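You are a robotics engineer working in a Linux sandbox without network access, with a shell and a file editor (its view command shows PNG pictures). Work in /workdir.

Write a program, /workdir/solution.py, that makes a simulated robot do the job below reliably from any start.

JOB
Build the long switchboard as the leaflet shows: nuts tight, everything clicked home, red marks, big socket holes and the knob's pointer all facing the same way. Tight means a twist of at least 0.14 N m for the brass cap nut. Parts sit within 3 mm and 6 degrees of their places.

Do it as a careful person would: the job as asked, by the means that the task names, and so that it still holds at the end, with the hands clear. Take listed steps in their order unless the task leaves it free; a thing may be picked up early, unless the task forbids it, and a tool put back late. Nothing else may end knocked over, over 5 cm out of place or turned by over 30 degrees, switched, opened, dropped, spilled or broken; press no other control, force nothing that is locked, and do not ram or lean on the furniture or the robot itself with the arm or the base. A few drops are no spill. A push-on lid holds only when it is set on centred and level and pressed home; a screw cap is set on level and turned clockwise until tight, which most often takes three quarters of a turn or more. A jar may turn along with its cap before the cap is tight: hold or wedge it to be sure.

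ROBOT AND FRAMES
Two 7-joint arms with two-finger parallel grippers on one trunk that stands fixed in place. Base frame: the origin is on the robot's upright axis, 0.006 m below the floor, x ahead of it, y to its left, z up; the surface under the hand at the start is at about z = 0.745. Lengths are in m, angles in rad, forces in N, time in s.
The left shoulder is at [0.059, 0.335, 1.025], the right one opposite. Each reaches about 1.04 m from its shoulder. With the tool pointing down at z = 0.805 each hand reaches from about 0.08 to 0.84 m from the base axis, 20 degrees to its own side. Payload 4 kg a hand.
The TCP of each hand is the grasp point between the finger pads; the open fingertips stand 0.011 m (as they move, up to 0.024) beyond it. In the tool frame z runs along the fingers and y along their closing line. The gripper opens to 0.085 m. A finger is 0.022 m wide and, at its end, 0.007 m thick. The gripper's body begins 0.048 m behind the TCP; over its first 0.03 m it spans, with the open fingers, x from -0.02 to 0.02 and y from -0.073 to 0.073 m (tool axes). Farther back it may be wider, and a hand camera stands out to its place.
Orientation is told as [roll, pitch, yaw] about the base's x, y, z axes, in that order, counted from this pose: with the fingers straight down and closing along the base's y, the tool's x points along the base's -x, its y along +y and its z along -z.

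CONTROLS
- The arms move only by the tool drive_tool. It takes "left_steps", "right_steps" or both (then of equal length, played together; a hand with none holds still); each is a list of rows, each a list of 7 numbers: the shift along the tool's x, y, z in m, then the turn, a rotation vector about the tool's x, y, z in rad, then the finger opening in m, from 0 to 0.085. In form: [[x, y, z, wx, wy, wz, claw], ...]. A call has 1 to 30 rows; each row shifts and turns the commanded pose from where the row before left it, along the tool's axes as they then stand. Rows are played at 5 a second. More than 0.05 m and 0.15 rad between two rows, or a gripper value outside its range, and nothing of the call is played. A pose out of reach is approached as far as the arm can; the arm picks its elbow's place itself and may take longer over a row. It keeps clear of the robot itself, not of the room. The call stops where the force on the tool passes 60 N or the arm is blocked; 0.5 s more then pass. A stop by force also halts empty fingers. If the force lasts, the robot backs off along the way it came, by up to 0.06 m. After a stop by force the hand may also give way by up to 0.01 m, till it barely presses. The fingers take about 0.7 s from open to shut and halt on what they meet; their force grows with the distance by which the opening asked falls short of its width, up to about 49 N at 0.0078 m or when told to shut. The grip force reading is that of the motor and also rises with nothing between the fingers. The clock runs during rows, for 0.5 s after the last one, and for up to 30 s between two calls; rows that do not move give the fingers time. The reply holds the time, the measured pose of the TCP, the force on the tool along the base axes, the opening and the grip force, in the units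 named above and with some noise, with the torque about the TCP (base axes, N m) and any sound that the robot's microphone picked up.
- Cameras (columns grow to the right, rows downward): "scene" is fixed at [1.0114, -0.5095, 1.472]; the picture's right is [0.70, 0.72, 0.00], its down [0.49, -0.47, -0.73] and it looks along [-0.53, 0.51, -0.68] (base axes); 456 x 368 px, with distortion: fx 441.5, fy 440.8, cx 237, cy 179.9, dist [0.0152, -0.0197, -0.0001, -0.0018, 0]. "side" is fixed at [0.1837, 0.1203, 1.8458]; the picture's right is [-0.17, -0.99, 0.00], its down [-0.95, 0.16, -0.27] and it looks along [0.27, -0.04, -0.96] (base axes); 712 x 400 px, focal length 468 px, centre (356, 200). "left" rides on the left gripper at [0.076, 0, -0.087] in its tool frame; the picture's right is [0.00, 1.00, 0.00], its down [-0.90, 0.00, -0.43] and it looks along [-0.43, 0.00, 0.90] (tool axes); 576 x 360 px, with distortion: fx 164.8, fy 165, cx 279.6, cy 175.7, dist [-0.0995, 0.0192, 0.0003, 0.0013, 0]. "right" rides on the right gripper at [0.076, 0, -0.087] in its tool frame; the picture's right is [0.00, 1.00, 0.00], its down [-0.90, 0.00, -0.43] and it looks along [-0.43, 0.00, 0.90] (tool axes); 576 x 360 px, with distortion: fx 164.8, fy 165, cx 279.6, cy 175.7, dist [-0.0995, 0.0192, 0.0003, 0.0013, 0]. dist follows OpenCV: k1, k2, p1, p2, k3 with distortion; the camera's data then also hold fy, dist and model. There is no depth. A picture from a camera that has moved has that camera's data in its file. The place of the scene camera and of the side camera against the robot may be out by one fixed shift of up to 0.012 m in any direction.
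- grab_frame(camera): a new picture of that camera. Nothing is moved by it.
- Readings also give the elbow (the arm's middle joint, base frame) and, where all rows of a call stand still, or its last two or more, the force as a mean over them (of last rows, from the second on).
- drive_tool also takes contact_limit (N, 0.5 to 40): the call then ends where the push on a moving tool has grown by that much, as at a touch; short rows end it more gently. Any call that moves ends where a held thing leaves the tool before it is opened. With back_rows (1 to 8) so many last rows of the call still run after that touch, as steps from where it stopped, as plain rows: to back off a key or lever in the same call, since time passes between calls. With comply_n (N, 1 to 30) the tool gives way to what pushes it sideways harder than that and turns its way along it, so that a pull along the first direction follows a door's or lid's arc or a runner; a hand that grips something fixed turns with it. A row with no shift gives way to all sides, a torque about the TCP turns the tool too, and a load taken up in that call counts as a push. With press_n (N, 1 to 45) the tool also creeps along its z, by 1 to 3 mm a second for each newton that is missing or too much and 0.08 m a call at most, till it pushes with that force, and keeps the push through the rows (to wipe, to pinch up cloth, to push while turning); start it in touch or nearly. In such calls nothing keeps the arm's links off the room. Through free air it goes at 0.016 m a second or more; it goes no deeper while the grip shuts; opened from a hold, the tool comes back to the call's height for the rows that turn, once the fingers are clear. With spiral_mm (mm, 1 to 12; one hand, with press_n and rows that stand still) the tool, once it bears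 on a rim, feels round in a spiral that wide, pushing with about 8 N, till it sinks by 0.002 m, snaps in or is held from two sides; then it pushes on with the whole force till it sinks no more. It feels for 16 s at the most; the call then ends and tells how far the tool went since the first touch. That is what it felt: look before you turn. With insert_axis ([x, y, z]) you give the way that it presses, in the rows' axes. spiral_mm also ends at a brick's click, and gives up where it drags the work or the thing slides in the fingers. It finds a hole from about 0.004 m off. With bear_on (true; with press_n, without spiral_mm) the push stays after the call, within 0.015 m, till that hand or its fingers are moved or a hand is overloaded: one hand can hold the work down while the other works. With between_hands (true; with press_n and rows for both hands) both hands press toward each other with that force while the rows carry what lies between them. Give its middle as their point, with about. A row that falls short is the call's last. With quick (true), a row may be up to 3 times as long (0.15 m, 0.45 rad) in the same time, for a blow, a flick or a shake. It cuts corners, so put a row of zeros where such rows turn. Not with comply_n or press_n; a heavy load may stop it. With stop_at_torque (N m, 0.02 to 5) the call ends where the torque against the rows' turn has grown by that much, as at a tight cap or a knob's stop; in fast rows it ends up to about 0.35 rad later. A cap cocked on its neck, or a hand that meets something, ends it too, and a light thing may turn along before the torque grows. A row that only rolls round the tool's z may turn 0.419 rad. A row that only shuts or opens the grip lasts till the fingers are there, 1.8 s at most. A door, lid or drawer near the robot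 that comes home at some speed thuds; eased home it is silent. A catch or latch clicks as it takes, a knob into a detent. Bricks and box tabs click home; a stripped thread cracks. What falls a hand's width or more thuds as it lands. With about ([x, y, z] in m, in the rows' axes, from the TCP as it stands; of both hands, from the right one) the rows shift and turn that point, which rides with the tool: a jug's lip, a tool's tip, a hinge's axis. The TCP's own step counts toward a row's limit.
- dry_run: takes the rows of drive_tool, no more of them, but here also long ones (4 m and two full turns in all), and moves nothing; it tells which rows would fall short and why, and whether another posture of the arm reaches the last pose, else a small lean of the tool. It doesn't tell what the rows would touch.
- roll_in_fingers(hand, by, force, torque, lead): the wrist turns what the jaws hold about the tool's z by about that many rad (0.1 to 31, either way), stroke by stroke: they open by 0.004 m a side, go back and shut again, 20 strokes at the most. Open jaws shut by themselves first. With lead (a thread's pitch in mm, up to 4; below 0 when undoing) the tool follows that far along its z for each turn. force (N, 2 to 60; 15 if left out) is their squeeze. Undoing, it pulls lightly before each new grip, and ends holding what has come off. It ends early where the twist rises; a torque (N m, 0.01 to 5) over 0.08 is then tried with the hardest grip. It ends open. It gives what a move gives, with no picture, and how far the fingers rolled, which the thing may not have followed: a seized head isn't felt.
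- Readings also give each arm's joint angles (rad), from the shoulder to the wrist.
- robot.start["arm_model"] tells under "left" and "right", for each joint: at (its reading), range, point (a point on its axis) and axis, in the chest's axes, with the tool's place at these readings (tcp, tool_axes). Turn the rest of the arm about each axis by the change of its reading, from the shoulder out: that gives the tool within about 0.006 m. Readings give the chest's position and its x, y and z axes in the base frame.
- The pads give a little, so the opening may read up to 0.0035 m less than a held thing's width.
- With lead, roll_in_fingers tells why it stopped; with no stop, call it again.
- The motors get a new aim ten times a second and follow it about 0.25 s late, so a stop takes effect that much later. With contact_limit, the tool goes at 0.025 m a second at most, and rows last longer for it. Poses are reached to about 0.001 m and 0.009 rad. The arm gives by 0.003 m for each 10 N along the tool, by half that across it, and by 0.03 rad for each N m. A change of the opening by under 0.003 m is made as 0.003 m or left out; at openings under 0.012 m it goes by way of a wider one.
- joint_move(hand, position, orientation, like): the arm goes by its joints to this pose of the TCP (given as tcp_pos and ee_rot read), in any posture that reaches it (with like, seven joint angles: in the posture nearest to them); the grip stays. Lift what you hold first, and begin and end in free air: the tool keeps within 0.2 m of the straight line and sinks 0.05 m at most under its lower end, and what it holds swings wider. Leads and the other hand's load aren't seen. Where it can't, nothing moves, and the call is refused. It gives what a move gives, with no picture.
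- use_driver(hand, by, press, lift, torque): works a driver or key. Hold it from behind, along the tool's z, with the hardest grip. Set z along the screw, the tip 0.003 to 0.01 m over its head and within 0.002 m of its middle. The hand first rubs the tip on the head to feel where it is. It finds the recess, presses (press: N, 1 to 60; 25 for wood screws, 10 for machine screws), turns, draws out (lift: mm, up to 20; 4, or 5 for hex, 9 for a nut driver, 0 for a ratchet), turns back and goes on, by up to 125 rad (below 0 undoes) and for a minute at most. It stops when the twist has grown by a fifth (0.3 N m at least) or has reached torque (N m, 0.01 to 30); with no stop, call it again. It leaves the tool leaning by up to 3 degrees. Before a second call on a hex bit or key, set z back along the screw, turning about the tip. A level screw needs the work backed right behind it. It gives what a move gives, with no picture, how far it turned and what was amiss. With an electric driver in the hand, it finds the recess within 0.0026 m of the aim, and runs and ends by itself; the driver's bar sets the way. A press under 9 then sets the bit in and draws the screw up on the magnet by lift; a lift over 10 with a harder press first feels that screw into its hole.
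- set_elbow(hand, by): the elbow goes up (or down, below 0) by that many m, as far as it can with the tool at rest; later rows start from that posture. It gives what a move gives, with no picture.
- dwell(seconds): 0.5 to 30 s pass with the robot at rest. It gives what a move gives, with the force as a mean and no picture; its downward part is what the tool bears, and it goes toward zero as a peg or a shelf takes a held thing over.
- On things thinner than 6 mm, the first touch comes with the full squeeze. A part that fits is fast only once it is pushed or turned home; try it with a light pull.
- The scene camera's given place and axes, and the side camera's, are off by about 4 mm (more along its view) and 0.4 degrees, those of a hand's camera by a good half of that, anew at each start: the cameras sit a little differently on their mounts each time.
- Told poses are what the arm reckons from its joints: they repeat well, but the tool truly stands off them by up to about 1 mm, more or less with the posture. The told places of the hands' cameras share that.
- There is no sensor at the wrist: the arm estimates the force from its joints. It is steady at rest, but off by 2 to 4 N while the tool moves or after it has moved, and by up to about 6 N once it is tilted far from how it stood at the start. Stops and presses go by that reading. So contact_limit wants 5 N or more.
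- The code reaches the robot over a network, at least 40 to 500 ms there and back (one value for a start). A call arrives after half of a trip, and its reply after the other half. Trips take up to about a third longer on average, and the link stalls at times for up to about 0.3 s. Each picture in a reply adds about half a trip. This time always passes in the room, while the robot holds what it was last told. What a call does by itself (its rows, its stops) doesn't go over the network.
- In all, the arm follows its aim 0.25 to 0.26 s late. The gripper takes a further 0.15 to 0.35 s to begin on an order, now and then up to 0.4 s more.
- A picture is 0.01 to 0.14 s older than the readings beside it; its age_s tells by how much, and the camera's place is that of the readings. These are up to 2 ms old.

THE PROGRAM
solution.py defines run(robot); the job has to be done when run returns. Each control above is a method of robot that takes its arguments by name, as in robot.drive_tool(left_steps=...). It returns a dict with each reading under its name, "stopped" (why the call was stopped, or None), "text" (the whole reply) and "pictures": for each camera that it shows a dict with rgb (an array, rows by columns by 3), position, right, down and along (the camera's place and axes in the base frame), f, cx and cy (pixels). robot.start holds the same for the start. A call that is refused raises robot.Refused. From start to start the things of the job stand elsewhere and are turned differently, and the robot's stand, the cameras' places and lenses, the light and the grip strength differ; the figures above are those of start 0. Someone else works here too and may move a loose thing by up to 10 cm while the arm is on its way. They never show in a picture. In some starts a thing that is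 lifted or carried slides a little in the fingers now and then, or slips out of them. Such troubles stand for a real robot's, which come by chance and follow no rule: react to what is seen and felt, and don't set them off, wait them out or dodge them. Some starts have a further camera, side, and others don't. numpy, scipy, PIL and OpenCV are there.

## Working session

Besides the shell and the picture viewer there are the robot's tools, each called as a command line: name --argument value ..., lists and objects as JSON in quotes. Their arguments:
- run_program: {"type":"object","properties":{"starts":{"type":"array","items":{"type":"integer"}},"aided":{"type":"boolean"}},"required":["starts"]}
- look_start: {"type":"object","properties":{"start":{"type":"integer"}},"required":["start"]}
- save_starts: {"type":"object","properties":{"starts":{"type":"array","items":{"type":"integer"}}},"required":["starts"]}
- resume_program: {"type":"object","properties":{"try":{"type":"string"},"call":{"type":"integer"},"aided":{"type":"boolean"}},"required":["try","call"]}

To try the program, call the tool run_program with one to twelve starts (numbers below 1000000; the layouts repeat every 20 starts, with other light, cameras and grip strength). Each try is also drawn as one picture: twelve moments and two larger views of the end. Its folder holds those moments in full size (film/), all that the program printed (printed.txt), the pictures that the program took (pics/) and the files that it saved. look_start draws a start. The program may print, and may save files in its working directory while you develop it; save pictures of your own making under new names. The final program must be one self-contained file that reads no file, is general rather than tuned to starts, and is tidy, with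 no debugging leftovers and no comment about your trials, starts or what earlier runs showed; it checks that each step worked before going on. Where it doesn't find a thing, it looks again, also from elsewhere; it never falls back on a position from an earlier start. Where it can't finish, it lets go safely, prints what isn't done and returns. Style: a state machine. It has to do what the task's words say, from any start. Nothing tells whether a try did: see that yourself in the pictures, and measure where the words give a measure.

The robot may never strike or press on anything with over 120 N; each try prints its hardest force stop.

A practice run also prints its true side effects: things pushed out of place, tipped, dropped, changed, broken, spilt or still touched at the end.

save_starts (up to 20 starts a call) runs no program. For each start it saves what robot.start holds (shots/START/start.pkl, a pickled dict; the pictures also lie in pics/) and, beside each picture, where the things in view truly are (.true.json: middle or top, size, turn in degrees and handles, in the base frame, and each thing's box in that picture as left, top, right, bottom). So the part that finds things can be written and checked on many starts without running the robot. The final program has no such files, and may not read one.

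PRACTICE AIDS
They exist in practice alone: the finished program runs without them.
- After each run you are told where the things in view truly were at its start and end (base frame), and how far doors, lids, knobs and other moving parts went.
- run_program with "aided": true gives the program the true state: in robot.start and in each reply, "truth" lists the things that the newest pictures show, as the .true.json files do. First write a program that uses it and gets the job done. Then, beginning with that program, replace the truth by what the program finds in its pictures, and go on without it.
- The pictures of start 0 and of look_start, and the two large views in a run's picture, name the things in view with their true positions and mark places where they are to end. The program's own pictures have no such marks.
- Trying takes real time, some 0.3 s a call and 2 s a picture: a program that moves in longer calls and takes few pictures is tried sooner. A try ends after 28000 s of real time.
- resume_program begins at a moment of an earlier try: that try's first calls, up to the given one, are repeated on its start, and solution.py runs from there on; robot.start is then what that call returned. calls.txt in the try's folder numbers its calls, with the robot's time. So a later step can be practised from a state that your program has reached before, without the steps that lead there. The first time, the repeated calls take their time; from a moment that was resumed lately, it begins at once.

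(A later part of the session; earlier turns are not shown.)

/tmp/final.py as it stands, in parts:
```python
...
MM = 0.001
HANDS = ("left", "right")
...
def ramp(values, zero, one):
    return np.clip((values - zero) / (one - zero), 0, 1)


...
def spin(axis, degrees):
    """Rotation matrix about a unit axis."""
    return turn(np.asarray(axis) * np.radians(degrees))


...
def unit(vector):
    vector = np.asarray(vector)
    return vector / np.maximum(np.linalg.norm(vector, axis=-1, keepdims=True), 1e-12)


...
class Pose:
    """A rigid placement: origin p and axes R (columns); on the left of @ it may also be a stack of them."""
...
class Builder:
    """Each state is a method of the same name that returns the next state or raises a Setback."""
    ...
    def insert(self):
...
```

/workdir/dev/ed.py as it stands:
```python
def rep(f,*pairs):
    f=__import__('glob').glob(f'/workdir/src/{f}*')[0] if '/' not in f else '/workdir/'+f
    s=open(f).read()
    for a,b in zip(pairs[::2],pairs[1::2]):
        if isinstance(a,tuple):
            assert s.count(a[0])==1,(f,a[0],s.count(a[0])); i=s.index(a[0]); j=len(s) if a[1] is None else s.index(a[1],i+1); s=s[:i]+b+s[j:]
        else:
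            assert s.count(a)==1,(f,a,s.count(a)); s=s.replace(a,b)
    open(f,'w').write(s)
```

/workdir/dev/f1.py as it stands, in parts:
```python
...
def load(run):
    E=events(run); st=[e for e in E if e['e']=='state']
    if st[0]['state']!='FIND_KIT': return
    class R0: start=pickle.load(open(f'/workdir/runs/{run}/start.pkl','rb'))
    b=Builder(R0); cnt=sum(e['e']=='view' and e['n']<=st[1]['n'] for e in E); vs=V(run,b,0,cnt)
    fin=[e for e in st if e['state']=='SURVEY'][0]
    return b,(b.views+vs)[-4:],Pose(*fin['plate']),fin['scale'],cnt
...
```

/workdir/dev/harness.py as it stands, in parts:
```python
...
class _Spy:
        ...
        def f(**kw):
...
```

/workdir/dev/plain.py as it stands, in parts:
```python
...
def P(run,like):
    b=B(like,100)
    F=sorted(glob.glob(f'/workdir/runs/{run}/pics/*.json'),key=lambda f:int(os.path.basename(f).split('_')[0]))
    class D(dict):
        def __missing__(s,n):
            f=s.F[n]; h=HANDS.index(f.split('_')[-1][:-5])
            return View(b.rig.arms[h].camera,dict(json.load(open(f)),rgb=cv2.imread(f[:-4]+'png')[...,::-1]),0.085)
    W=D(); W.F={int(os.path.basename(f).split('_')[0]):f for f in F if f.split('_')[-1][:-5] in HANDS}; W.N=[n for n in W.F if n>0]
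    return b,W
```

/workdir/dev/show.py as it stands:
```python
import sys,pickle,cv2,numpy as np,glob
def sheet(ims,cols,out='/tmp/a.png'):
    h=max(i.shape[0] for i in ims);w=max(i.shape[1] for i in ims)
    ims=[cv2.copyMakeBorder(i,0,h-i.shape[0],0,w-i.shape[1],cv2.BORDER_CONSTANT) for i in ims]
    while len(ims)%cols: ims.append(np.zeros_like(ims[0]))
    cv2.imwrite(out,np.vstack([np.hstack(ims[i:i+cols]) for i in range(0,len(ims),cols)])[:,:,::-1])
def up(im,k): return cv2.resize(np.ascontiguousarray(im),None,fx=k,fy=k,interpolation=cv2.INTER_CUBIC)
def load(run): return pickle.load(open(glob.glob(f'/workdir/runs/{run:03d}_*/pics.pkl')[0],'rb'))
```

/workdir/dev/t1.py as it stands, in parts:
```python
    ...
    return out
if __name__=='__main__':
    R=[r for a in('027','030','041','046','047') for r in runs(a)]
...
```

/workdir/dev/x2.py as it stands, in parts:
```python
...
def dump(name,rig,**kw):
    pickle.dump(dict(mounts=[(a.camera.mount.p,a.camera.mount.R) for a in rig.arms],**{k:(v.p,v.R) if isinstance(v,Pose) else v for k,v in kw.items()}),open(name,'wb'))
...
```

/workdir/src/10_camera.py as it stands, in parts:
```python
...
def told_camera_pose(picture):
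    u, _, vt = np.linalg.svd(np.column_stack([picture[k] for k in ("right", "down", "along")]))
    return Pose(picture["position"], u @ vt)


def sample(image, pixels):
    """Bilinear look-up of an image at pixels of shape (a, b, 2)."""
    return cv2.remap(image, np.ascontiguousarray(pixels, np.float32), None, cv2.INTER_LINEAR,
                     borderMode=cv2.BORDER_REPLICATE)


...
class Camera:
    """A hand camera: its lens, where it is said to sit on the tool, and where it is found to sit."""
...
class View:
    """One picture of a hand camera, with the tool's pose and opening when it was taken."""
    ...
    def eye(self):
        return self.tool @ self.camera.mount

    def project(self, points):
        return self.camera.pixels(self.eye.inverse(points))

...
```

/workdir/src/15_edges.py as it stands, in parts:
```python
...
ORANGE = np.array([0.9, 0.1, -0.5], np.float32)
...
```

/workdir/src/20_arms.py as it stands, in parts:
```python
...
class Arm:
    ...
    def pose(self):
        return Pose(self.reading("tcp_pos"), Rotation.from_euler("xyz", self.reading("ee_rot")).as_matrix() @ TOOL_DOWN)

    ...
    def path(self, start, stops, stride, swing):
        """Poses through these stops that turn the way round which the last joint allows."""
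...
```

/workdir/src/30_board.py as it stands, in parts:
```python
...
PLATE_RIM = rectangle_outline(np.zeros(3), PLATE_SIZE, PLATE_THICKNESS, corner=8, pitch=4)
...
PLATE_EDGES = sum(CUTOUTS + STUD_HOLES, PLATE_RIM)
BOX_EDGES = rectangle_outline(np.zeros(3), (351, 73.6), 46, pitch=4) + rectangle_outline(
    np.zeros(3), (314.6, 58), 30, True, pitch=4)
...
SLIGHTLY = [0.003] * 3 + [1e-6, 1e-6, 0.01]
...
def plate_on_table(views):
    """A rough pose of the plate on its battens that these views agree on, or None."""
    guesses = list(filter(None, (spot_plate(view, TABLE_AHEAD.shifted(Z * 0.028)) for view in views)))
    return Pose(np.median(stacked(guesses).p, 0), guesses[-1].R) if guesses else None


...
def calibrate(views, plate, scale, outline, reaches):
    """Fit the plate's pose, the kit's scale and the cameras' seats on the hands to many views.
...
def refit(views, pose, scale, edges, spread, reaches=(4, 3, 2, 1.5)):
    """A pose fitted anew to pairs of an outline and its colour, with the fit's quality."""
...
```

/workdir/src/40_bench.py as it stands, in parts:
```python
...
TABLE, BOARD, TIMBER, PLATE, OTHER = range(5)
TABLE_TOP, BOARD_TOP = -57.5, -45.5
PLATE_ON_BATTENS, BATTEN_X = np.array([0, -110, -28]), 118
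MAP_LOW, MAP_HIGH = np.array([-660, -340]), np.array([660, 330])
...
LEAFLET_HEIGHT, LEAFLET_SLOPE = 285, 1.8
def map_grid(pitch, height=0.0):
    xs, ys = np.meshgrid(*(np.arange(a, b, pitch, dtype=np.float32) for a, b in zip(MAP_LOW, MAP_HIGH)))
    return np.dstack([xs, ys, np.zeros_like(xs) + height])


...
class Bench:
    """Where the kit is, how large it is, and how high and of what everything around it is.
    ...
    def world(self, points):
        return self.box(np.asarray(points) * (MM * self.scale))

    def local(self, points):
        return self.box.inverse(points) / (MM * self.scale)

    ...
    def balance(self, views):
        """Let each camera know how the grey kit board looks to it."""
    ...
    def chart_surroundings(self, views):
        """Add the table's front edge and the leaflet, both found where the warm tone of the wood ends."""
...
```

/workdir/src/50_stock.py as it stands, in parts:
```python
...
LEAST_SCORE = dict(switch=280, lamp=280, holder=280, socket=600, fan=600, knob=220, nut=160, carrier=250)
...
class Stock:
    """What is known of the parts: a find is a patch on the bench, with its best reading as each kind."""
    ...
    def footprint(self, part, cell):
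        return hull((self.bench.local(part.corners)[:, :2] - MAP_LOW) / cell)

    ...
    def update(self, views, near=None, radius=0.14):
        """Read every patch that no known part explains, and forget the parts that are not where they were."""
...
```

View /workdir/runs/048_start249/film.png

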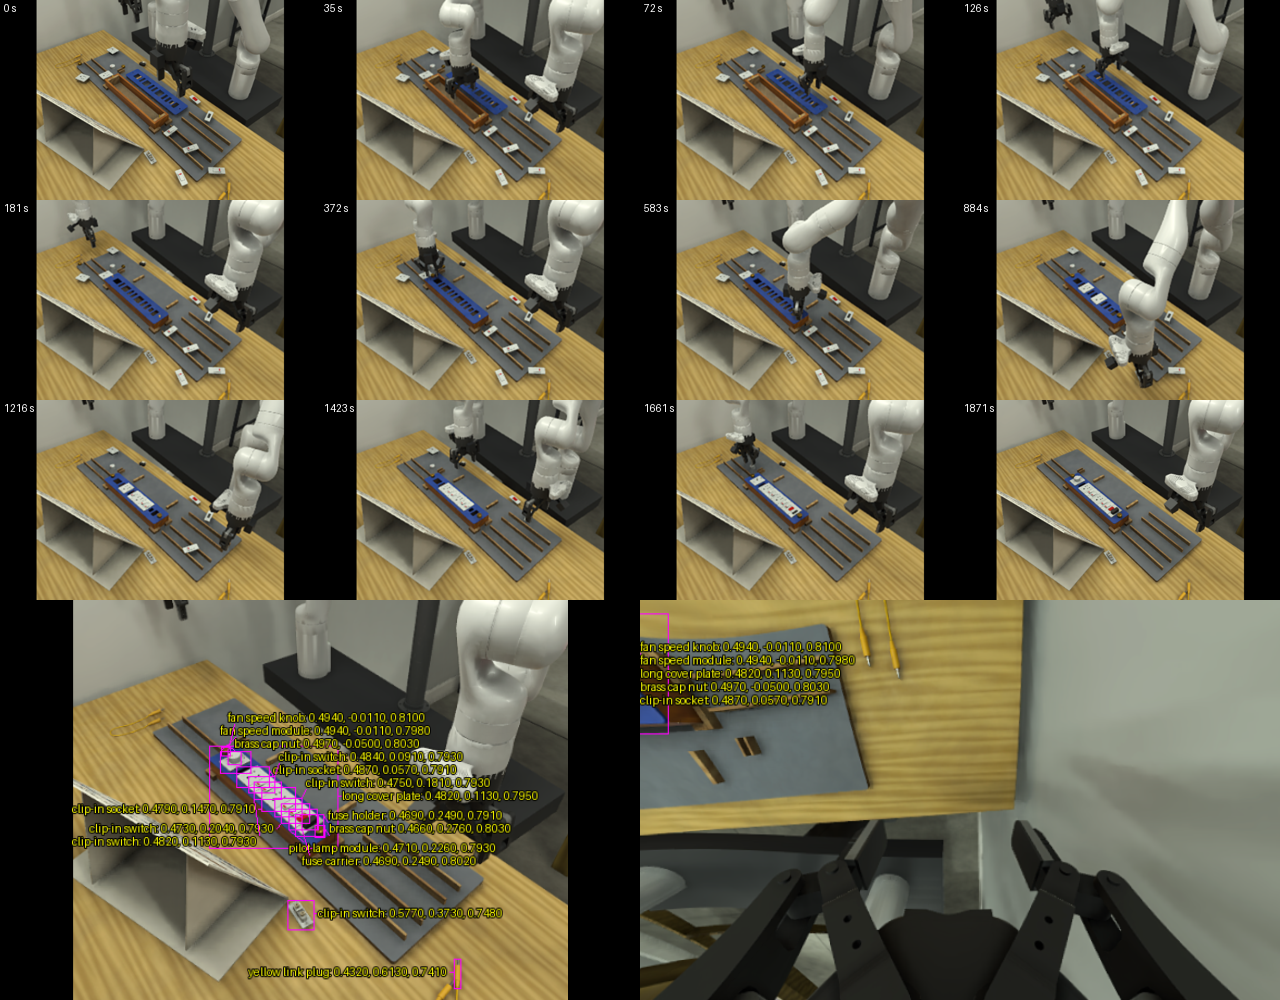

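```bash
cd /workdir && cat src/40_bench.py src/10_camera.py; ls runs/048_start249/pics | grep png | head -50 | tr '\n' ' '
```

```text
# ---------------------------------------------------------------------------
# The bench: maps of all that stands fast, in the frame of the box's rim and in mm before scaling
# ---------------------------------------------------------------------------

TABLE, BOARD, TIMBER, PLATE, OTHER = range(5)
TABLE_TOP, BOARD_TOP = -57.5, -45.5
PLATE_ON_BATTENS, BATTEN_X = np.array([0, -110, -28]), 118
MAP_LOW, MAP_HIGH = np.array([-660, -340]), np.array([660, 330])
FIXTURES = (
    [((-423, 423), (-188, 64), BOARD_TOP, BOARD), ((-175.5, 175.5), (-37, 37), 0, TIMBER)]
    + [((-407, -201), (y - 2.5, y + 2.5), -28, TIMBER) for y in (21.3, -21.7, -83.5, -126)]
    + [((201, 413), (y - 2.5, y + 2.5), -28, TIMBER) for y in (21.3, -21.7)]
    + [((x - 2.5, x + 2.5), (-97, -66), -30, TIMBER) for x in (217.5, 234)]
    + [((x - 5, x + 5), (-140, -80), -31, TIMBER) for x in (-BATTEN_X, BATTEN_X)]
    + [((152 * a, 186 * a), (13 * b, 47 * b), -33, TIMBER) for a in (-1, 1) for b in (-1, 1)]
    + [((x - 3, x + 3), (-3, 3), 13.5, TIMBER) for x in (-STUD_X, STUD_X)])
LEAFLET_HEIGHT, LEAFLET_SLOPE = 285, 1.8


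def map_grid(pitch, height=0.0):
    xs, ys = np.meshgrid(*(np.arange(a, b, pitch, dtype=np.float32) for a, b in zip(MAP_LOW, MAP_HIGH)))
    return np.dstack([xs, ys, np.zeros_like(xs) + height])


def map_area(xs, ys):
    low, high = np.rint(np.sort([xs, ys]).T - MAP_LOW).astype(int)
    return np.s_[low[1]:high[1] + 1, low[0]:high[0] + 1]


def cells_under(points):
    """Rows and columns of these points in a map with cells of 1 mm."""
    cells = np.clip(np.rint(points[..., :2] - MAP_LOW).astype(np.int32), 0, MAP_HIGH - MAP_LOW - 1)
    return cells[..., 1], cells[..., 0]


class Bench:
    """Where the kit is, how large it is, and how high and of what everything around it is.

    The hands keep above the height; loose parts rest on the floor, in which the plate's cut-outs are open.
    """

    def __init__(self, box, scale):
        self.box, self.scale = box, scale
        self.height = np.full((MAP_HIGH - MAP_LOW)[::-1], TABLE_TOP, np.float32)
        self.surface = np.full(self.height.shape, TABLE, np.uint8)
        for fixture in FIXTURES:
            self.add(*fixture)
        self.floor = self.height.copy()

    def world(self, points):
        return self.box(np.asarray(points) * (MM * self.scale))

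    def local(self, points):
        return self.box.inverse(points) / (MM * self.scale)

    def pose(self, x, y, z):
        return Pose(self.world([x, y, z]), self.box.R)

    def add(self, xs, ys, top, surface):
        area = map_area(xs, ys)
        self.surface[area][self.height[area] < top] = surface
        self.height[area] = np.maximum(self.height[area], top)

    def mount_plate(self):
        plate, *cutouts = [np.outer(size, [-0.5, 0.5]) + [[x], [0]]
                           for x, size in [(0, PLATE_SIZE)] + [(x, CUTOUT_SIZE[kind]) for kind, x in SLOTS]]
        self.floor[map_area(*plate)] = PLATE_THICKNESS
        for cutout in cutouts:
            self.add(*cutout, PLATE_THICKNESS, TIMBER)
            self.floor[map_area(*cutout)] = BOARD_TOP
        self.add(*plate, PLATE_THICKNESS, PLATE)

    def balance(self, views):
        """Let each camera know how the grey kit board looks to it."""
        spots = map_grid(6, BOARD_TOP)[self.surface[::6, ::6] == BOARD]
        spots = self.world(spots[np.abs(spots[:, 0]) > 0.6 * PLATE_SIZE[0]])
        for camera in {view.camera for view in views}:
            seen = [sample(view.rgb, pixels[view.shows(pixels)][:, None])[:, 0] for view in views
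                    if view.camera is camera for pixels in [view.project(spots)] if view.shows(pixels).any()]
            camera.grey = np.median(np.vstack(seen), 0).astype(np.float32)

    def warmth(self, views, grid):
        """How warm in tone the views show a grid of points, or NaN where none shows them."""
        points, total, weights = self.world(grid), 0, 0
        for view in views:
            pixels = view.project(points)
            weight = sample(view.clear, pixels) * unit(view.eye.p - points)[..., 2] ** 4
            total = total + weight * sum(view.camera.tones(sample(view.rgb, pixels))[1:])
            weights = weights + weight
        return total / np.where(weights > 0.02, weights, np.nan)

    def chart_surroundings(self, views):
        """Add the table's front edge and the leaflet, both found where the warm tone of the wood ends."""
        grid = map_grid(4, TABLE_TOP)
        warmth = self.warmth(views, grid)
        usual = np.nanmedian(warmth[self.surface[::4, ::4] == TABLE])
        bare = np.nan_to_num(ramp(warmth / usual, 0.9, 0.3))
        self.surface[:4 * np.argmax(bare.mean(1) < 0.2)] = OTHER

        def front_edge(degrees):
            turned = grid @ spin(Z, degrees).T
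            band = cv2.blur(sample(bare, (turned[..., :2] - MAP_LOW) / 4), (107, 3))
            step = ndimage.correlate1d(band, [-0.3, -0.3, 0, 0.5, 0.5], axis=0)
            step *= (np.abs(turned[..., :2] - [0, 180]) < [350, 100]).all(2)
            return step.max(), degrees, turned.reshape(-1, 3)[step.argmax()]

        _, degrees, middle = max(map(front_edge, range(-30, 31)))
        leaflet = Pose(middle, spin(Z, degrees))
        across, behind = np.meshgrid(np.arange(-300, 300, 2), np.arange(12, 28, 3))
        paper = np.nan_to_num(ramp(self.warmth(views, leaflet(np.dstack([across, behind, behind * LEAFLET_SLOPE])))
                                   / usual, 0.9, 0.3)).mean(0)
        run = np.cumsum(paper - np.median(paper) / 2)
        left, right = across[0, [run.argmin(), run.argmax()]]
        across, behind, _ = np.moveaxis(leaflet.inverse(map_grid(1)), 2, 0)
        flare = np.clip(behind / 3, 0, 20)
        under = (across > left - flare) & (across < right + flare) & (behind > 0)
        self.height[under] = TABLE_TOP + np.minimum(3 + behind[under] * LEAFLET_SLOPE, LEAFLET_HEIGHT)
        self.surface[under], self.floor[under] = OTHER, self.height[under]

    def hides(self, eye, rays, point):
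        """Which rays from an eye end on something that stands in front of a point."""
        eye, point, rays = self.local(eye), self.local(point), rays @ self.box.R
        hidden, in_front = np.zeros(rays.shape[:-1], bool), np.linalg.norm(point - eye) - 8
        for level in np.arange(point[2] + 4, 14, 3):
            way = (level - eye[2]) / np.minimum(rays[..., 2], -0.02)
            hidden |= (self.height[cells_under(eye + rays * way[..., None])] >= level) & (way < in_front)
        return hidden

    def unrest(self, points):
        """By how many mm each set of points floats above the bench or reaches into it."""
        points = self.local(points)
        heights = [self.floor[cells_under(points + 2 * way)] for way in (X + Y, X - Y, Y - X, -X - Y)]
        return np.maximum((points[..., 2] - np.max(heights, 0)).min(-1), (np.min(heights, 0) - points[..., 2]).max(-1))

    def backdrop(self, view):
        """The kind of surface that each pixel would show if no loose part lay about."""
        eye, rays = self.local(view.eye.p), view.camera.ray_grid @ (self.box.R.T @ view.eye.R).T
        slope = (rays[..., :2] / np.minimum(rays[..., 2:], -0.02)).astype(np.float32)
        kinds = np.zeros(slope.shape[:2], np.uint8)
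        for level in np.r_[np.arange(TABLE_TOP, 10, 4), np.arange(12, eye[2] - 10, 12)]:
            cells = slope * np.float32(level - eye[2]) + np.float32(eye[:2] - MAP_LOW)
            met = cv2.remap(self.height, cells, None, cv2.INTER_NEAREST, borderValue=TABLE_TOP) >= level
            kinds[met] = cv2.remap(self.surface, cells, None, cv2.INTER_NEAREST, borderValue=OTHER)[met]
        return cv2.resize(kinds, view.camera.shape[::-1], interpolation=cv2.INTER_NEAREST)

    def evidence(self, view):
        """For each paint and each pixel, from 0 (surely not that paint) over 100 (no telling) to 200."""
        if view.evidence is None:
            light, yellow, red = view.camera.tones(view.rgb)
            behind = self.backdrop(view)
            board, timber, other = (cv2.dilate((behind == kind).astype(np.uint8), np.ones((7, 7))) > 0
                                    for kind in (BOARD, TIMBER, OTHER))
            grey = ramp(np.abs(yellow), 0.3, 0.16) * ramp(np.abs(red), 0.25, 0.13)
            plain = (grey * (behind == BOARD) * view.clear * ramp(np.abs(light + 0.1), 0.5, 0.35))[::4, ::4]
            level = cv2.GaussianBlur(plain * light[::4, ::4], (0, 0), 5) / (cv2.GaussianBlur(plain, (0, 0), 5) + 0.01)
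            light = light - cv2.resize(level, light.shape[::-1])
            table = yellow[(behind == TABLE) & (view.clear > 0)]
            wood = np.where(timber, 0.7, np.where(behind == TABLE, np.median(table) if table.size > 500 else 0.5, 0.3))
            bright = ramp(light, 0.12, 0.35)
            white = np.where(board | other, bright, ramp(light, -0.3, 0.05)) * grey * 2 - 1
            slant = np.where(board | other, (1 + bright) / 2, 1) * ramp(light, -1.3, -0.7) * grey * 2 - 1
            steep = slant - ramp(light, 0.3, 0.55) * grey
            dark = ramp(light, -0.15, -0.5) * (1 + ramp(np.abs(yellow), 0.45, 0.25)) - 1
            of_brightest = view.rgb[..., 0] / np.float32(view.rgb[..., 0].max())
            glare = np.maximum(ramp(light, 0.5, 0.8), ramp(of_brightest, 0.8, 0.92))
            golden = yellow - wood + 0.2 * glare * (behind == BOARD)
            brass = np.maximum(ramp(golden, 0.05, 0.25) + ramp(golden, -0.1, 0.1), glare) - 1
            paints = np.stack([white, slant, steep, dark, brass, ramp(red - 0.4 * np.abs(yellow), 0.1, 0.3) * 2 - 1])
            paints[:, other] = np.minimum(paints[:, other], 0)
            paints[BRASS:, timber] = np.minimum(paints[BRASS:, timber], 0)
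            view.evidence = (100.5 + 100 * paints).astype(np.uint8)
        return view.evidence


# ---------------------------------------------------------------------------
# Cameras
# ---------------------------------------------------------------------------

WHITE_TONE = 0.62


def told_camera_pose(picture):
    u, _, vt = np.linalg.svd(np.column_stack([picture[k] for k in ("right", "down", "along")]))
    return Pose(picture["position"], u @ vt)


def sample(image, pixels):
    """Bilinear look-up of an image at pixels of shape (a, b, 2)."""
    return cv2.remap(image, np.ascontiguousarray(pixels, np.float32), None, cv2.INTER_LINEAR,
                     borderMode=cv2.BORDER_REPLICATE)


def hull(pixels):
    return cv2.convexHull(np.rint(pixels).astype(np.int32))


class Camera:
    """A hand camera: its lens, where it is said to sit on the tool, and where it is found to sit."""

    def __init__(self, picture, tool):
        self.focal = np.array([picture["f"], picture.get("fy", picture["f"])], np.float32)
        self.centre = np.array([picture["cx"], picture["cy"]], np.float32) - 0.5
        self.dist = [float(k) for k in picture.get("dist", np.zeros(5))]
        self.shape = picture["rgb"].shape[:2]
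        self.told_mount = tool.inverse @ told_camera_pose(picture)
        self.mount = self.told_mount
        self.grey = np.full(3, 100, np.float32)

    def pixels(self, points):
        """Pixels of points that are given in the camera's own frame."""
        k1, k2, p1, p2, k3 = self.dist
        depth = np.maximum(points[..., 2], 0.01)
        x, y = np.clip(points[..., 0] / depth, -4, 4), np.clip(points[..., 1] / depth, -4, 4)
        r2 = x * x + y * y
        common = 1 + r2 * (k1 + r2 * (k2 + r2 * k3)) + 2 * p1 * y + 2 * p2 * x
        return np.stack([(x * common + p2 * r2) * self.focal[0] + self.centre[0],
                         (y * common + p1 * r2) * self.focal[1] + self.centre[1]], -1)

    def tones(self, rgb):
        """Lightness, yellowness and redness of each pixel, as logarithms against the grey kit board.

        Where the camera is so bright that it clips, the top of each channel is stretched up to the tone of white,
        and the redness is the most neutral one between the plain and the stretched reading.
        """
        tones, top = (np.log((level + np.float32(8)) / (self.grey + 8)) for level in (rgb, 255))
        red, green, blue = np.moveaxis(tones + np.maximum(WHITE_TONE - top, 0) * ramp(tones, 0, top) ** 3, -1, 0)
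        readings = tones[..., 0] - tones[..., 1], red - green
        redness = np.clip(np.float32(0), np.minimum(*readings), np.maximum(*readings))
        return green, (red + green) / 2 - blue - 0.04, redness

    def rays(self, pixels):
        """Unit rays through pixels, in the camera's own frame."""
        seen = ((np.asarray(pixels, float) - self.centre) / self.focal).reshape(-1, 1, 2)
        flat = cv2.undistortPointsIter(seen, np.eye(3), np.array(self.dist), None, None,
                                       (cv2.TERM_CRITERIA_COUNT, 20, 0))[:, 0]
        return unit(np.column_stack([flat, np.ones(len(flat))]))

    @cached_property
    def ray_grid(self):
        """The rays through every second pixel."""
        pixels = np.dstack(np.meshgrid(*(np.arange(0.5, n, 2) for n in self.shape[::-1])))
        return self.rays(pixels).reshape(*pixels.shape[:2], 3)


class View:
    """One picture of a hand camera, with the tool's pose and opening when it was taken."""

    def __init__(self, camera, picture, opening):
        self.camera = camera
        self.rgb = np.ascontiguousarray(picture["rgb"])
        self.tool = told_camera_pose(picture) @ camera.told_mount.inverse
        self.opening = opening
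        self.evidence = None

    @property
    def eye(self):
        return self.tool @ self.camera.mount

    def project(self, points):
        return self.camera.pixels(self.eye.inverse(points))

    def on_plane(self, pixels, plane):
        """Where the rays through pixels meet the x-y plane of a frame, in that frame."""
        eye = plane.inverse @ self.eye
        rays = self.camera.rays(pixels) @ eye.R.T
        return eye.p - rays * eye.p[2] / np.minimum(rays[:, 2:], -0.02)

    def unmasked(self, margin):
        """1 where the picture shows the room and not the hand itself."""
        mask = np.zeros(self.camera.shape, np.uint8)
        mask[2:-2, 2:-2] = 1
        for piece in hand_pieces(self.opening):
            piece = ((piece[:, None] + piece) / 2).reshape(-1, 3)
            corners = self.camera.pixels(self.camera.mount.inverse(piece))
            cv2.fillConvexPoly(mask, hull(corners), 0)
        return cv2.erode(mask, np.ones((2 * margin + 1,) * 2, np.uint8))

    @cached_property
    def clear(self):
        return self.unmasked(6)

    def shows(self, pixels):
        """Which of these pixels (n, 2) lie in the picture and off the hand."""
        return sample(self.clear, np.reshape(pixels, (-1, 1, 2)))[:, 0] > 0


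000_left.png 000_right.png 000_scene.png 000_side.png 002_left.png 003_right.png 008_left.png 011_left.png 013_left.png 016_left.png 023_right.png 027_right.png 029_right.png 032_right.png 034_right.png 050_left.png 062_left.png 063_right.png 066_left.png 067_right.png 069_left.png 070_right.png 073_left.png 074_right.png 076_left.png 077_right.png 080_left.png 081_right.png 083_left.png 084_right.png 087_left.png 088_right.png 090_left.png 091_right.png 097_left.png 100_left.png 113_left.png 121_left.png 123_left.png 130_right.png 135_right.png 138_right.png 152_right.png 208_left.png 212_left.png 216_left.png 229_left.png 277_right.png 282_right.png 285_right.png 
```

```bash
cd /workdir/dev && cat > replay.py <<'EOF'
"""Replay of calibration for plain runs from their pictures: RP(run) -> builder (before the survey), list of views, index of first survey view"""
from off import *
import json
class Pics:
    def __init__(s,run):
        F=sorted(glob.glob(f'/workdir/runs/{run}/pics/*.json'),key=lambda f:int(os.path.basename(f).split('_')[0]))
        s.F=[f for f in F if f.split('_')[-1][:-5] in HANDS]; s.N=[int(os.path.basename(f).split('_')[0]) for f in s.F]; s.H=[f.split('_')[-1][:-5] for f in s.F]
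    def pic(s,i): return dict(json.load(open(s.F[i])),rgb=cv2.imread(s.F[i][:-4]+'png')[...,::-1])
    def __call__(s,i,count=1):
        out=[View(s.b.rig.arms[HANDS.index(s.H[k])].camera,s.pic(k),0.085) for k in range(i,i+count)]
        for v,n in zip(out,s.N[i:]): v.n=n
        return out
def RP(run):
    W=Pics(run); st=pickle.load(open('/workdir/runs/047_start23/start.pkl','rb'))
    class R0: start=st
    b=W.b=Builder(R0)
    # the told mount: the same in all starts?
    for i in (0,1):
        a=b.rig.arms[HANDS.index(W.H[i])]; m=a.camera.told_mount; p=W.pic(i); a.camera=Camera(p,told_camera_pose(p)@m.inverse)
    first=next(i for i in range(12,len(W.H)) if W.H[i:i+18]==['left','right']*9)
    cache=f'/tmp/rp_{run}.pkl'
    if not os.path.exists(cache):
        k=next(i for i in range(first-10,3,-1) if W.H[i:i+8]==['left']*4+['right']*4)
        vs=W(k-4,4); plate,scale,_=calibrate(vs,plate_on_table(vs),1.0,PLATE_RIM,(10,10,6,4,2))
        vs=W(k,8); plate,scale,_=calibrate(vs,plate,scale,PLATE_RIM,(7,7,4,2)); plate,scale,f=calibrate(vs,plate,scale,PLATE_EDGES,(2,1.5,1.5))
        box,g=refit(vs,plate@Pose(-PLATE_ON_BATTENS*MM*scale),scale,[(BOX_EDGES,ORANGE)],SLIGHTLY)
        pickle.dump(([(a.camera.mount.p,a.camera.mount.R) for a in b.rig.arms],(plate.p,plate.R),scale,(box.p,box.R),f.share),open(cache,'wb'))
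    M,plate,b.scale,box,b.share=pickle.load(open(cache,'rb'))
    for a,m in zip(b.rig.arms,M): a.camera.mount=Pose(*m)
    b.plate=Pose(*plate); b.bench=Bench(Pose(*box),b.scale); b.rig.table=b.bench.box; b.stock=Stock(b.bench,[j.kind for j in b.jobs[1:]])
    return b,W,first
def ortho(b,views,z=TABLE_TOP,pitch=1):
    pts=b.bench.world(map_grid(pitch,z)); tot=0; ws=1e-9
    for v in views:
        px=v.project(pts); w=(sample(v.clear,px)*unit(v.eye.p-pts)[...,2]**16)[...,None]; tot=tot+w*sample(v.rgb,px); ws=ws+w
    return np.uint8(tot/ws)
EOF
cat > t4.py <<'EOF'
from replay import *
b,W,i=RP('048_start249'); print(b.share,b.scale,i,W.N[i])
vs=W(i,18); b.bench.balance(vs); b.bench.chart_surroundings(vs); b.stock.update(vs)
for p in b.stock.loose: print(p.kind,b.bench.local(p.centre).round(),round(p.score),round(p.pose.tilt))
print(b.stock.missing,b.bench.local([0.577,0.373,0.748]).round(),[a.camera.grey for a in b.rig.arms])
im=ortho(b,vs); c=cv2.findContours(np.uint8(b.bench.surface==OTHER),cv2.RETR_LIST,cv2.CHAIN_APPROX_NONE)[0]; cv2.drawContours(im,c,-1,(255,0,255),1)
for p in b.stock.loose: cv2.polylines(im,[b.stock.footprint(p,1)],True,(0,255,0))
sheet([im[::-1]],1)
EOF
python t4.py
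```

```text
0.8586956521739131 1.0030120777627038 14 62
socket [305.  87. -45.] 2408 0
fan [ 400. -147.  -31.] 1931 0
socket [231.  -1. -30.] 2616 0
lamp [-160. -206.  -41.] 1392 0
switch [-382.   98.  -43.] 1387 0
switch [-331.    1.  -29.] 1365 0
switch [-226.    1.  -29.] 1444 4
switch [-442.   -8.  -43.] 1452 0
holder [-272. -166.  -32.] 1428 0
knob [282. -69. -38.] 589 0
carrier [ 217. -213.  -50.] 660 90
nut [420.  43. -39.] 434 0
nut [ 250. -112.  -38.] 420 0
1 [-249.  119.  -44.] [array([85., 92., 99.], dtype=float32), array([77., 89., 90.], dtype=float32)]
```

View /tmp/a.png

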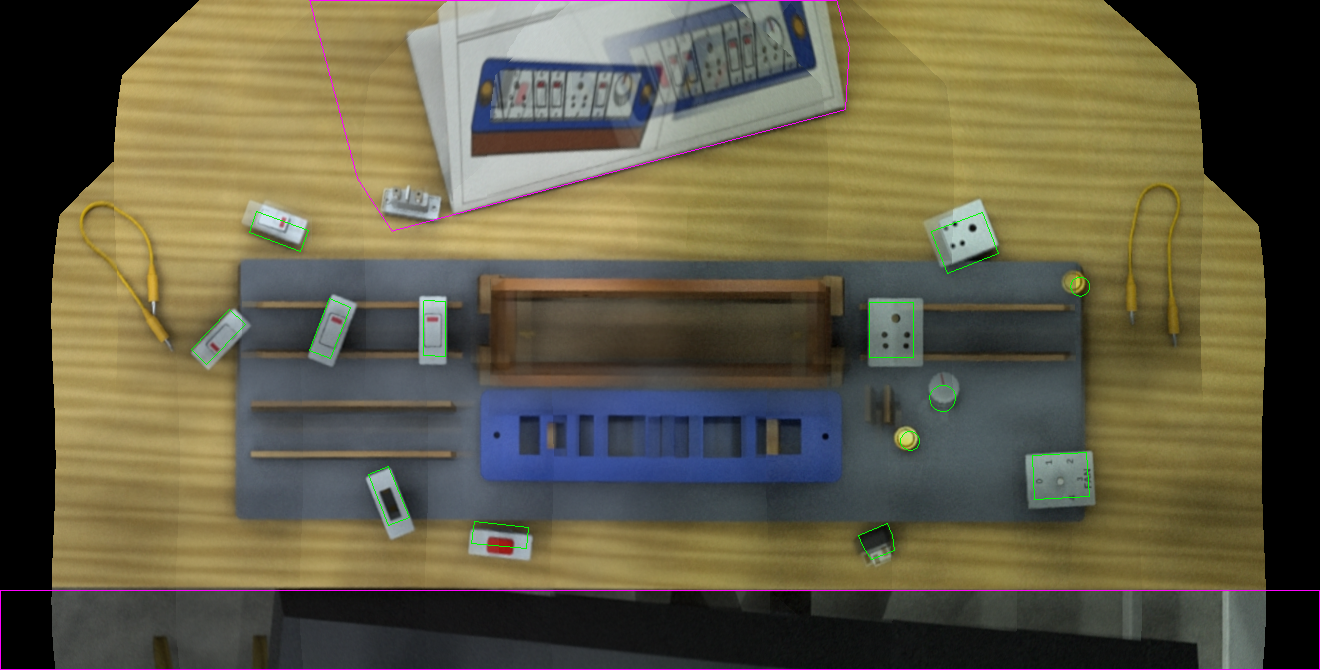

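```bash
cd /workdir/dev; cat > t5.py <<'EOF'
from replay import *
from multiprocessing import Pool
def one(run):
    try: b,W,i=RP(run)
    except Exception as e: return run,repr(e)
    views=W(i,18); self=b.bench; self.balance(views)
    grid = map_grid(4, TABLE_TOP)
    warmth = self.warmth(views, grid)
    usual = np.nanmedian(warmth[self.surface[::4, ::4] == TABLE])
    bare = np.nan_to_num(ramp(warmth / usual, 0.9, 0.3))
    def front_edge(degrees):
        turned = grid @ spin(Z, degrees).T
        band = cv2.blur(sample(bare, (turned[..., :2] - MAP_LOW) / 4), (107, 3))
        step = ndimage.correlate1d(band, [-0.3, -0.3, 0, 0.5, 0.5], axis=0)
        step *= (np.abs(turned[..., :2] - [0, 180]) < [350, 100]).all(2)
        return step.max(), degrees, turned.reshape(-1, 3)[step.argmax()]
    _, degrees, middle = max(map(front_edge, range(-30, 31)))
    leaflet = Pose(middle, spin(Z, degrees))
    across, behind = np.meshgrid(np.arange(-300, 300, 2), np.arange(0, 76, 3))
    w=self.warmth(views, leaflet(np.dstack([across, behind, behind * LEAFLET_SLOPE])))/usual
    return run,b.scale,usual,degrees,middle,w
if __name__=='__main__':
    R=[os.path.basename(r) for a in('031','037','038','042','043','045','048') for r in sorted(glob.glob(f'/workdir/runs/{a}_*'))]
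    A=Pool(2).map(one,R); pickle.dump(A,open('/tmp/t5.pkl','wb')); print([a for a in A if len(a)==2])
EOF
nproc; time python t5.py
```

```text
2
[]
real	1m20.615s
user	1m6.397s
sys	0m2.800s
```

```bash
cd /workdir/dev && cat > t6.py <<'EOF'
from off import *
A=pickle.load(open('/tmp/t5.pkl','rb')); A.sort(key=lambda a:int(a[0].split('start')[1])%20)
ac=np.arange(-300,300,2); ims=[]; L={}
for run,k,usual,deg,mid,w in A:
    P=ramp(w,.9,.3)
    paper=np.nan_to_num(P[4:10]).mean(0); r=np.cumsum(paper-np.median(paper)/2); l,rr=ac[[r.argmin(),r.argmax()]]
    L.setdefault(int(run.split('start')[1])%20,[]).append('%d:%.0f'%(deg,(rr-l)*k))
    im=np.uint8(np.dstack([np.nan_to_num(P)*255]*3)); im[np.isnan(P)]=(0,0,120); im[:,[r.argmin(),r.argmax()]]=(255,0,0); im=up(im[::-1],1); im=np.vstack([im,im[:2]*0+np.uint8([0,255,0])]); im=cv2.resize(im,None,fx=1,fy=2,interpolation=0)
    cv2.putText(im,run[9:],(0,10),0,.35,(255,255,0)); ims.append(im)
for k,v in L.items(): print(k,*v)
sheet(ims,4)
EOF
python t6.py
```

```text
0 5:415 5:407 5:408 5:406
1 -17:410 -18:410 -18:409 -18:409
2 -4:453 -3:453 -3:468 -4:453
3 12:443 11:441 11:440 11:439
4 0:463 0:460 0:460 0:462
5 -7:439 -6:437 -7:426 -7:429
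6 1:434 0:436 0:437 0:433
7 5:437 5:442 5:438 5:443
8 1:455 2:456 2:456 2:454
9 15:432 16:486 15:426 15:471
10 -2:451 -2:457 -3:450 -3:465
11 8:435 8:446 8:434 8:433
12 3:446 3:456 3:455
13 -12:404 -12:413 -11:402
14 0:433 -1:442 -1:434
15 10:455 10:458 11:451
16 2:420 2:423 3:417
17 2:410 2:424 2:420
18 -11:451 -11:452 -11:450
19 -3:406 -3:414 -2:416
```

View /tmp/a.png

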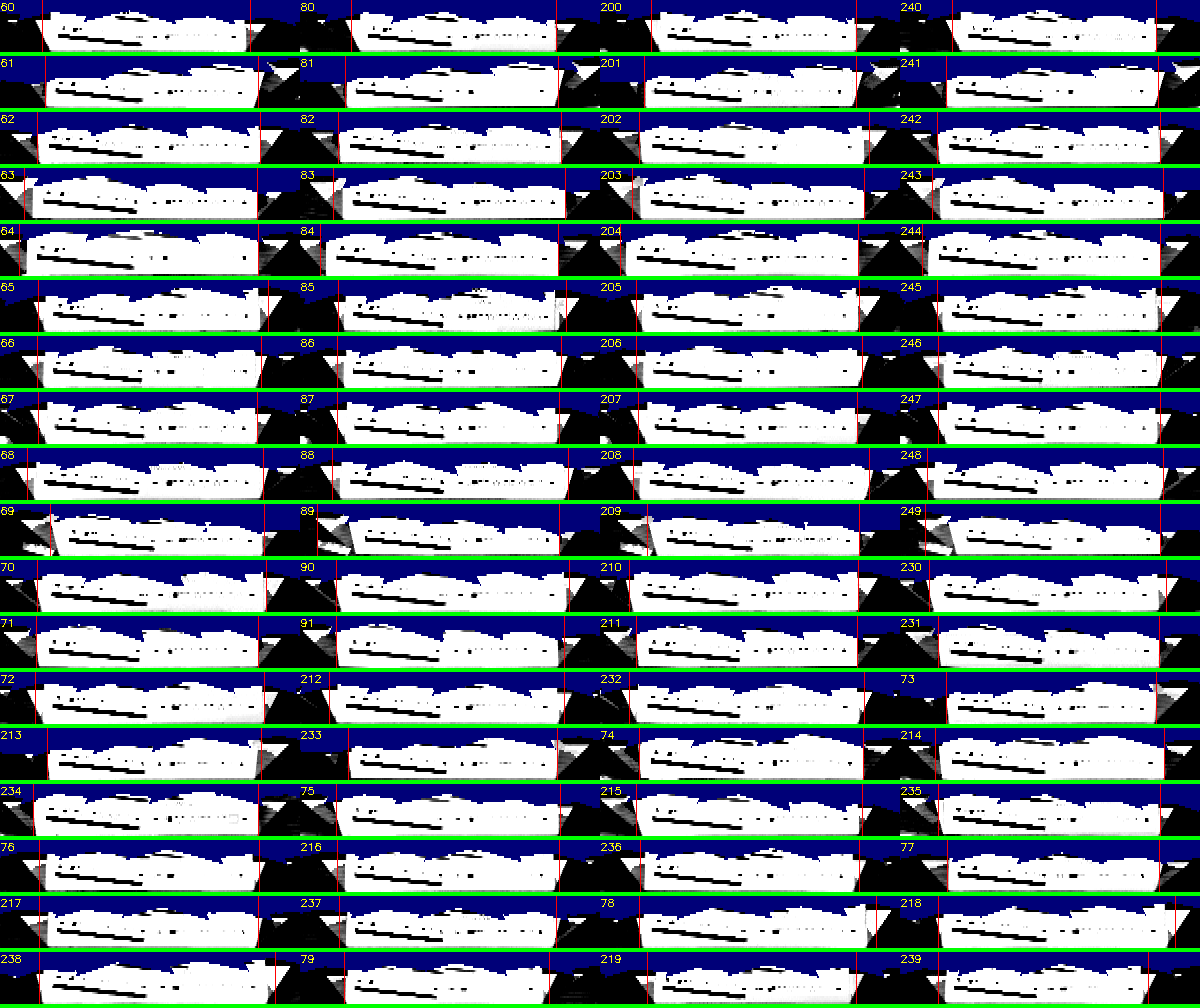

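```bash
cd /workdir/dev && cat > t6.py <<'EOF'
from off import *
A=pickle.load(open('/tmp/t5.pkl','rb')); A.sort(key=lambda a:int(a[0].split('start')[1])%20)
ac=np.arange(-300,300,2); ims=[]; L={}
for run,k,usual,deg,mid,w in A:
    P=ramp(w,.9,.3)
    paper=np.nan_to_num(P[4:10]).mean(0); r0=np.cumsum(paper-np.median(paper)/2); l0,rr0=ac[[r0.argmin(),r0.argmax()]]
    paper=np.percentile(np.nan_to_num(P[2:12]),35,axis=0); r=np.cumsum(paper-np.median(paper)*.75); l,rr=ac[[r.argmin(),r.argmax()]]
    L.setdefault(int(run.split('start')[1])%20,[]).append('%.0f(%+d %+d m%.2f)'%((rr-l)*k,l-l0,rr0-rr,np.median(paper)))
    if int(run.split('start')[1])%20 in (9,5,3,18):
        im=np.uint8(np.dstack([np.nan_to_num(P)*255]*3)); im[np.isnan(P)]=(0,0,120); im[:,[r0.argmin(),r0.argmax()]]=(255,0,0);im[:,[r.argmin(),r.argmax()]]=(0,255,0); im=cv2.resize(im[::-1],None,fx=2,fy=3,interpolation=0)
        cv2.putText(im,run[9:],(0,10),0,.35,(255,255,0)); ims.append(im)
for k,v in L.items(): print(k,*v)
sheet(ims,2)
EOF
python t6.py
```

```text
0 401(+4 +10 m1.00) 399(+6 +2 m1.00) 400(+6 +2 m1.00) 398(+6 +2 m1.00)
1 405(+2 +4 m1.00) 404(+2 +4 m1.00) 404(+2 +4 m1.00) 405(+0 +4 m1.00)
2 449(+2 +2 m1.00) 451(+2 +0 m1.00) 453(+2 +12 m1.00) 449(+2 +2 m1.00)
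3 427(+16 +0 m1.00) 424(+18 +0 m1.00) 425(+14 +2 m1.00) 426(+14 +0 m1.00)
4 449(+14 +0 m1.00) 451(+10 +0 m1.00) 450(+10 +0 m1.00) 450(+10 +2 m1.00)
5 414(+8 +18 m1.00) 412(+10 +16 m1.00) 413(+10 +4 m1.00) 414(+8 +8 m1.00)
6 417(+12 +6 m1.00) 421(+12 +4 m1.00) 422(+12 +4 m1.00) 419(+10 +4 m1.00)
7 431(+4 +2 m1.00) 430(+6 +6 m1.00) 430(+6 +2 m1.00) 431(+4 +8 m1.00)
8 442(+12 +2 m1.00) 440(+14 +2 m1.00) 440(+12 +4 m1.00) 439(+12 +4 m1.00)
9 413(+12 +6 m1.00) 414(+72 +0 m1.00) 414(+12 +0 m1.00) 413(+56 +2 m1.00)
10 447(+2 +2 m1.00) 445(+4 +8 m1.00) 448(+2 +0 m1.00) 447(+2 +16 m1.00)
11 431(+2 +2 m1.00) 431(+2 +14 m1.00) 430(+2 +2 m1.00) 431(+2 +0 m1.00)
12 440(+6 +0 m1.00) 440(+4 +12 m1.00) 438(+6 +12 m1.00)
13 400(+2 +2 m1.00) 399(+2 +12 m1.00) 398(+2 +2 m1.00)
14 433(+0 +0 m1.00) 430(+10 +2 m1.00) 430(+2 +2 m1.00)
15 447(+4 +4 m1.00) 446(+4 +8 m1.00) 445(+4 +2 m1.00)
16 403(+12 +6 m1.00) 400(+14 +10 m1.00) 400(+8 +10 m1.00)
17 405(+2 +4 m1.00) 406(+16 +2 m1.00) 406(+12 +2 m1.00)
18 428(+4 +20 m1.00) 431(+6 +16 m1.00) 431(+4 +16 m1.00)
19 392(+2 +12 m1.00) 397(+12 +6 m1.00) 392(+12 +12 m1.00)
```

View /tmp/a.png

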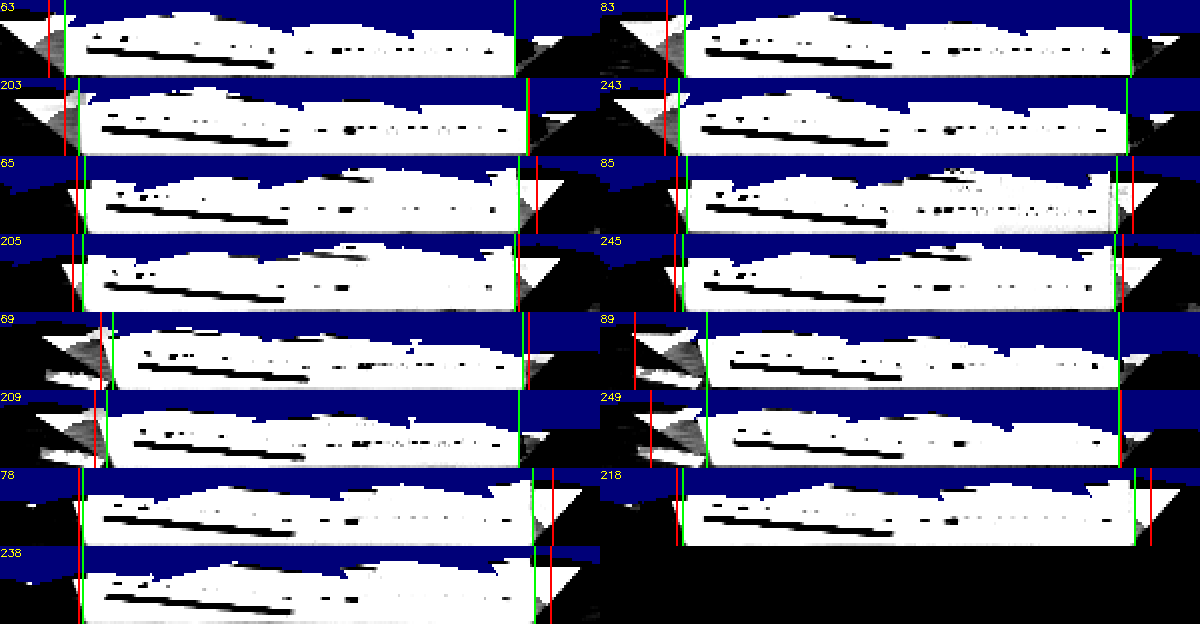

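```bash
cd /workdir && cat > /tmp/e3.py <<'EOF'
import sys; sys.path.insert(0,'/workdir/dev')
from ed import rep
rep('40',('        across, behind = np.meshgrid(np.arange(-300','        left, right = '),
'''        across, behind = np.meshgrid(np.arange(-300, 300, 2), np.arange(6, 34, 3))
        face = self.warmth(views, leaflet(np.dstack([across, behind, behind * LEAFLET_SLOPE])))
        paper = np.percentile(np.nan_to_num(ramp(face / usual, 0.9, 0.3)), 35, axis=0)
        run = np.cumsum(paper - 0.75 * np.median(paper))
''','flare = np.clip(behind / 3, 0, 20)','flare = 3 + np.clip(behind / 3, 0, 20)')
EOF
python3 /tmp/e3.py; cd dev; cat > t7.py <<'EOF'
from replay import *
from multiprocessing import Pool
def one(run):
    b,W,i=RP(run); vs=W(i,18); b.bench.balance(vs); b.bench.chart_surroundings(vs); b.stock.update(vs); L=b.stock.loose
    return run,b.stock.missing,[(p.kind,b.bench.local(p.centre),p.pose.tilt,p.score) for p in L],[(p.kind,b.bench.local(p.centre),p.pose.tilt,p.score) for f in b.stock.finds if f and not any(q in L for q in f.values()) for p in [max(f.values(),key=lambda q:q.score-LEAST_SCORE[q.kind])]]
if __name__=='__main__':
    R=[os.path.basename(r) for a in sys.argv[2:] for r in sorted(glob.glob(f'/workdir/runs/{a}_*'))]
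    A=Pool(2).map(one,R,1); pickle.dump(A,open(sys.argv[1],'wb'))
EOF
time python t7.py /tmp/t7.pkl 031 037 038 042 043 045 048
```

```text
Still running in the background as job /tmp/bash_jobs.1000/be9904422de1 (pid 19022).
```

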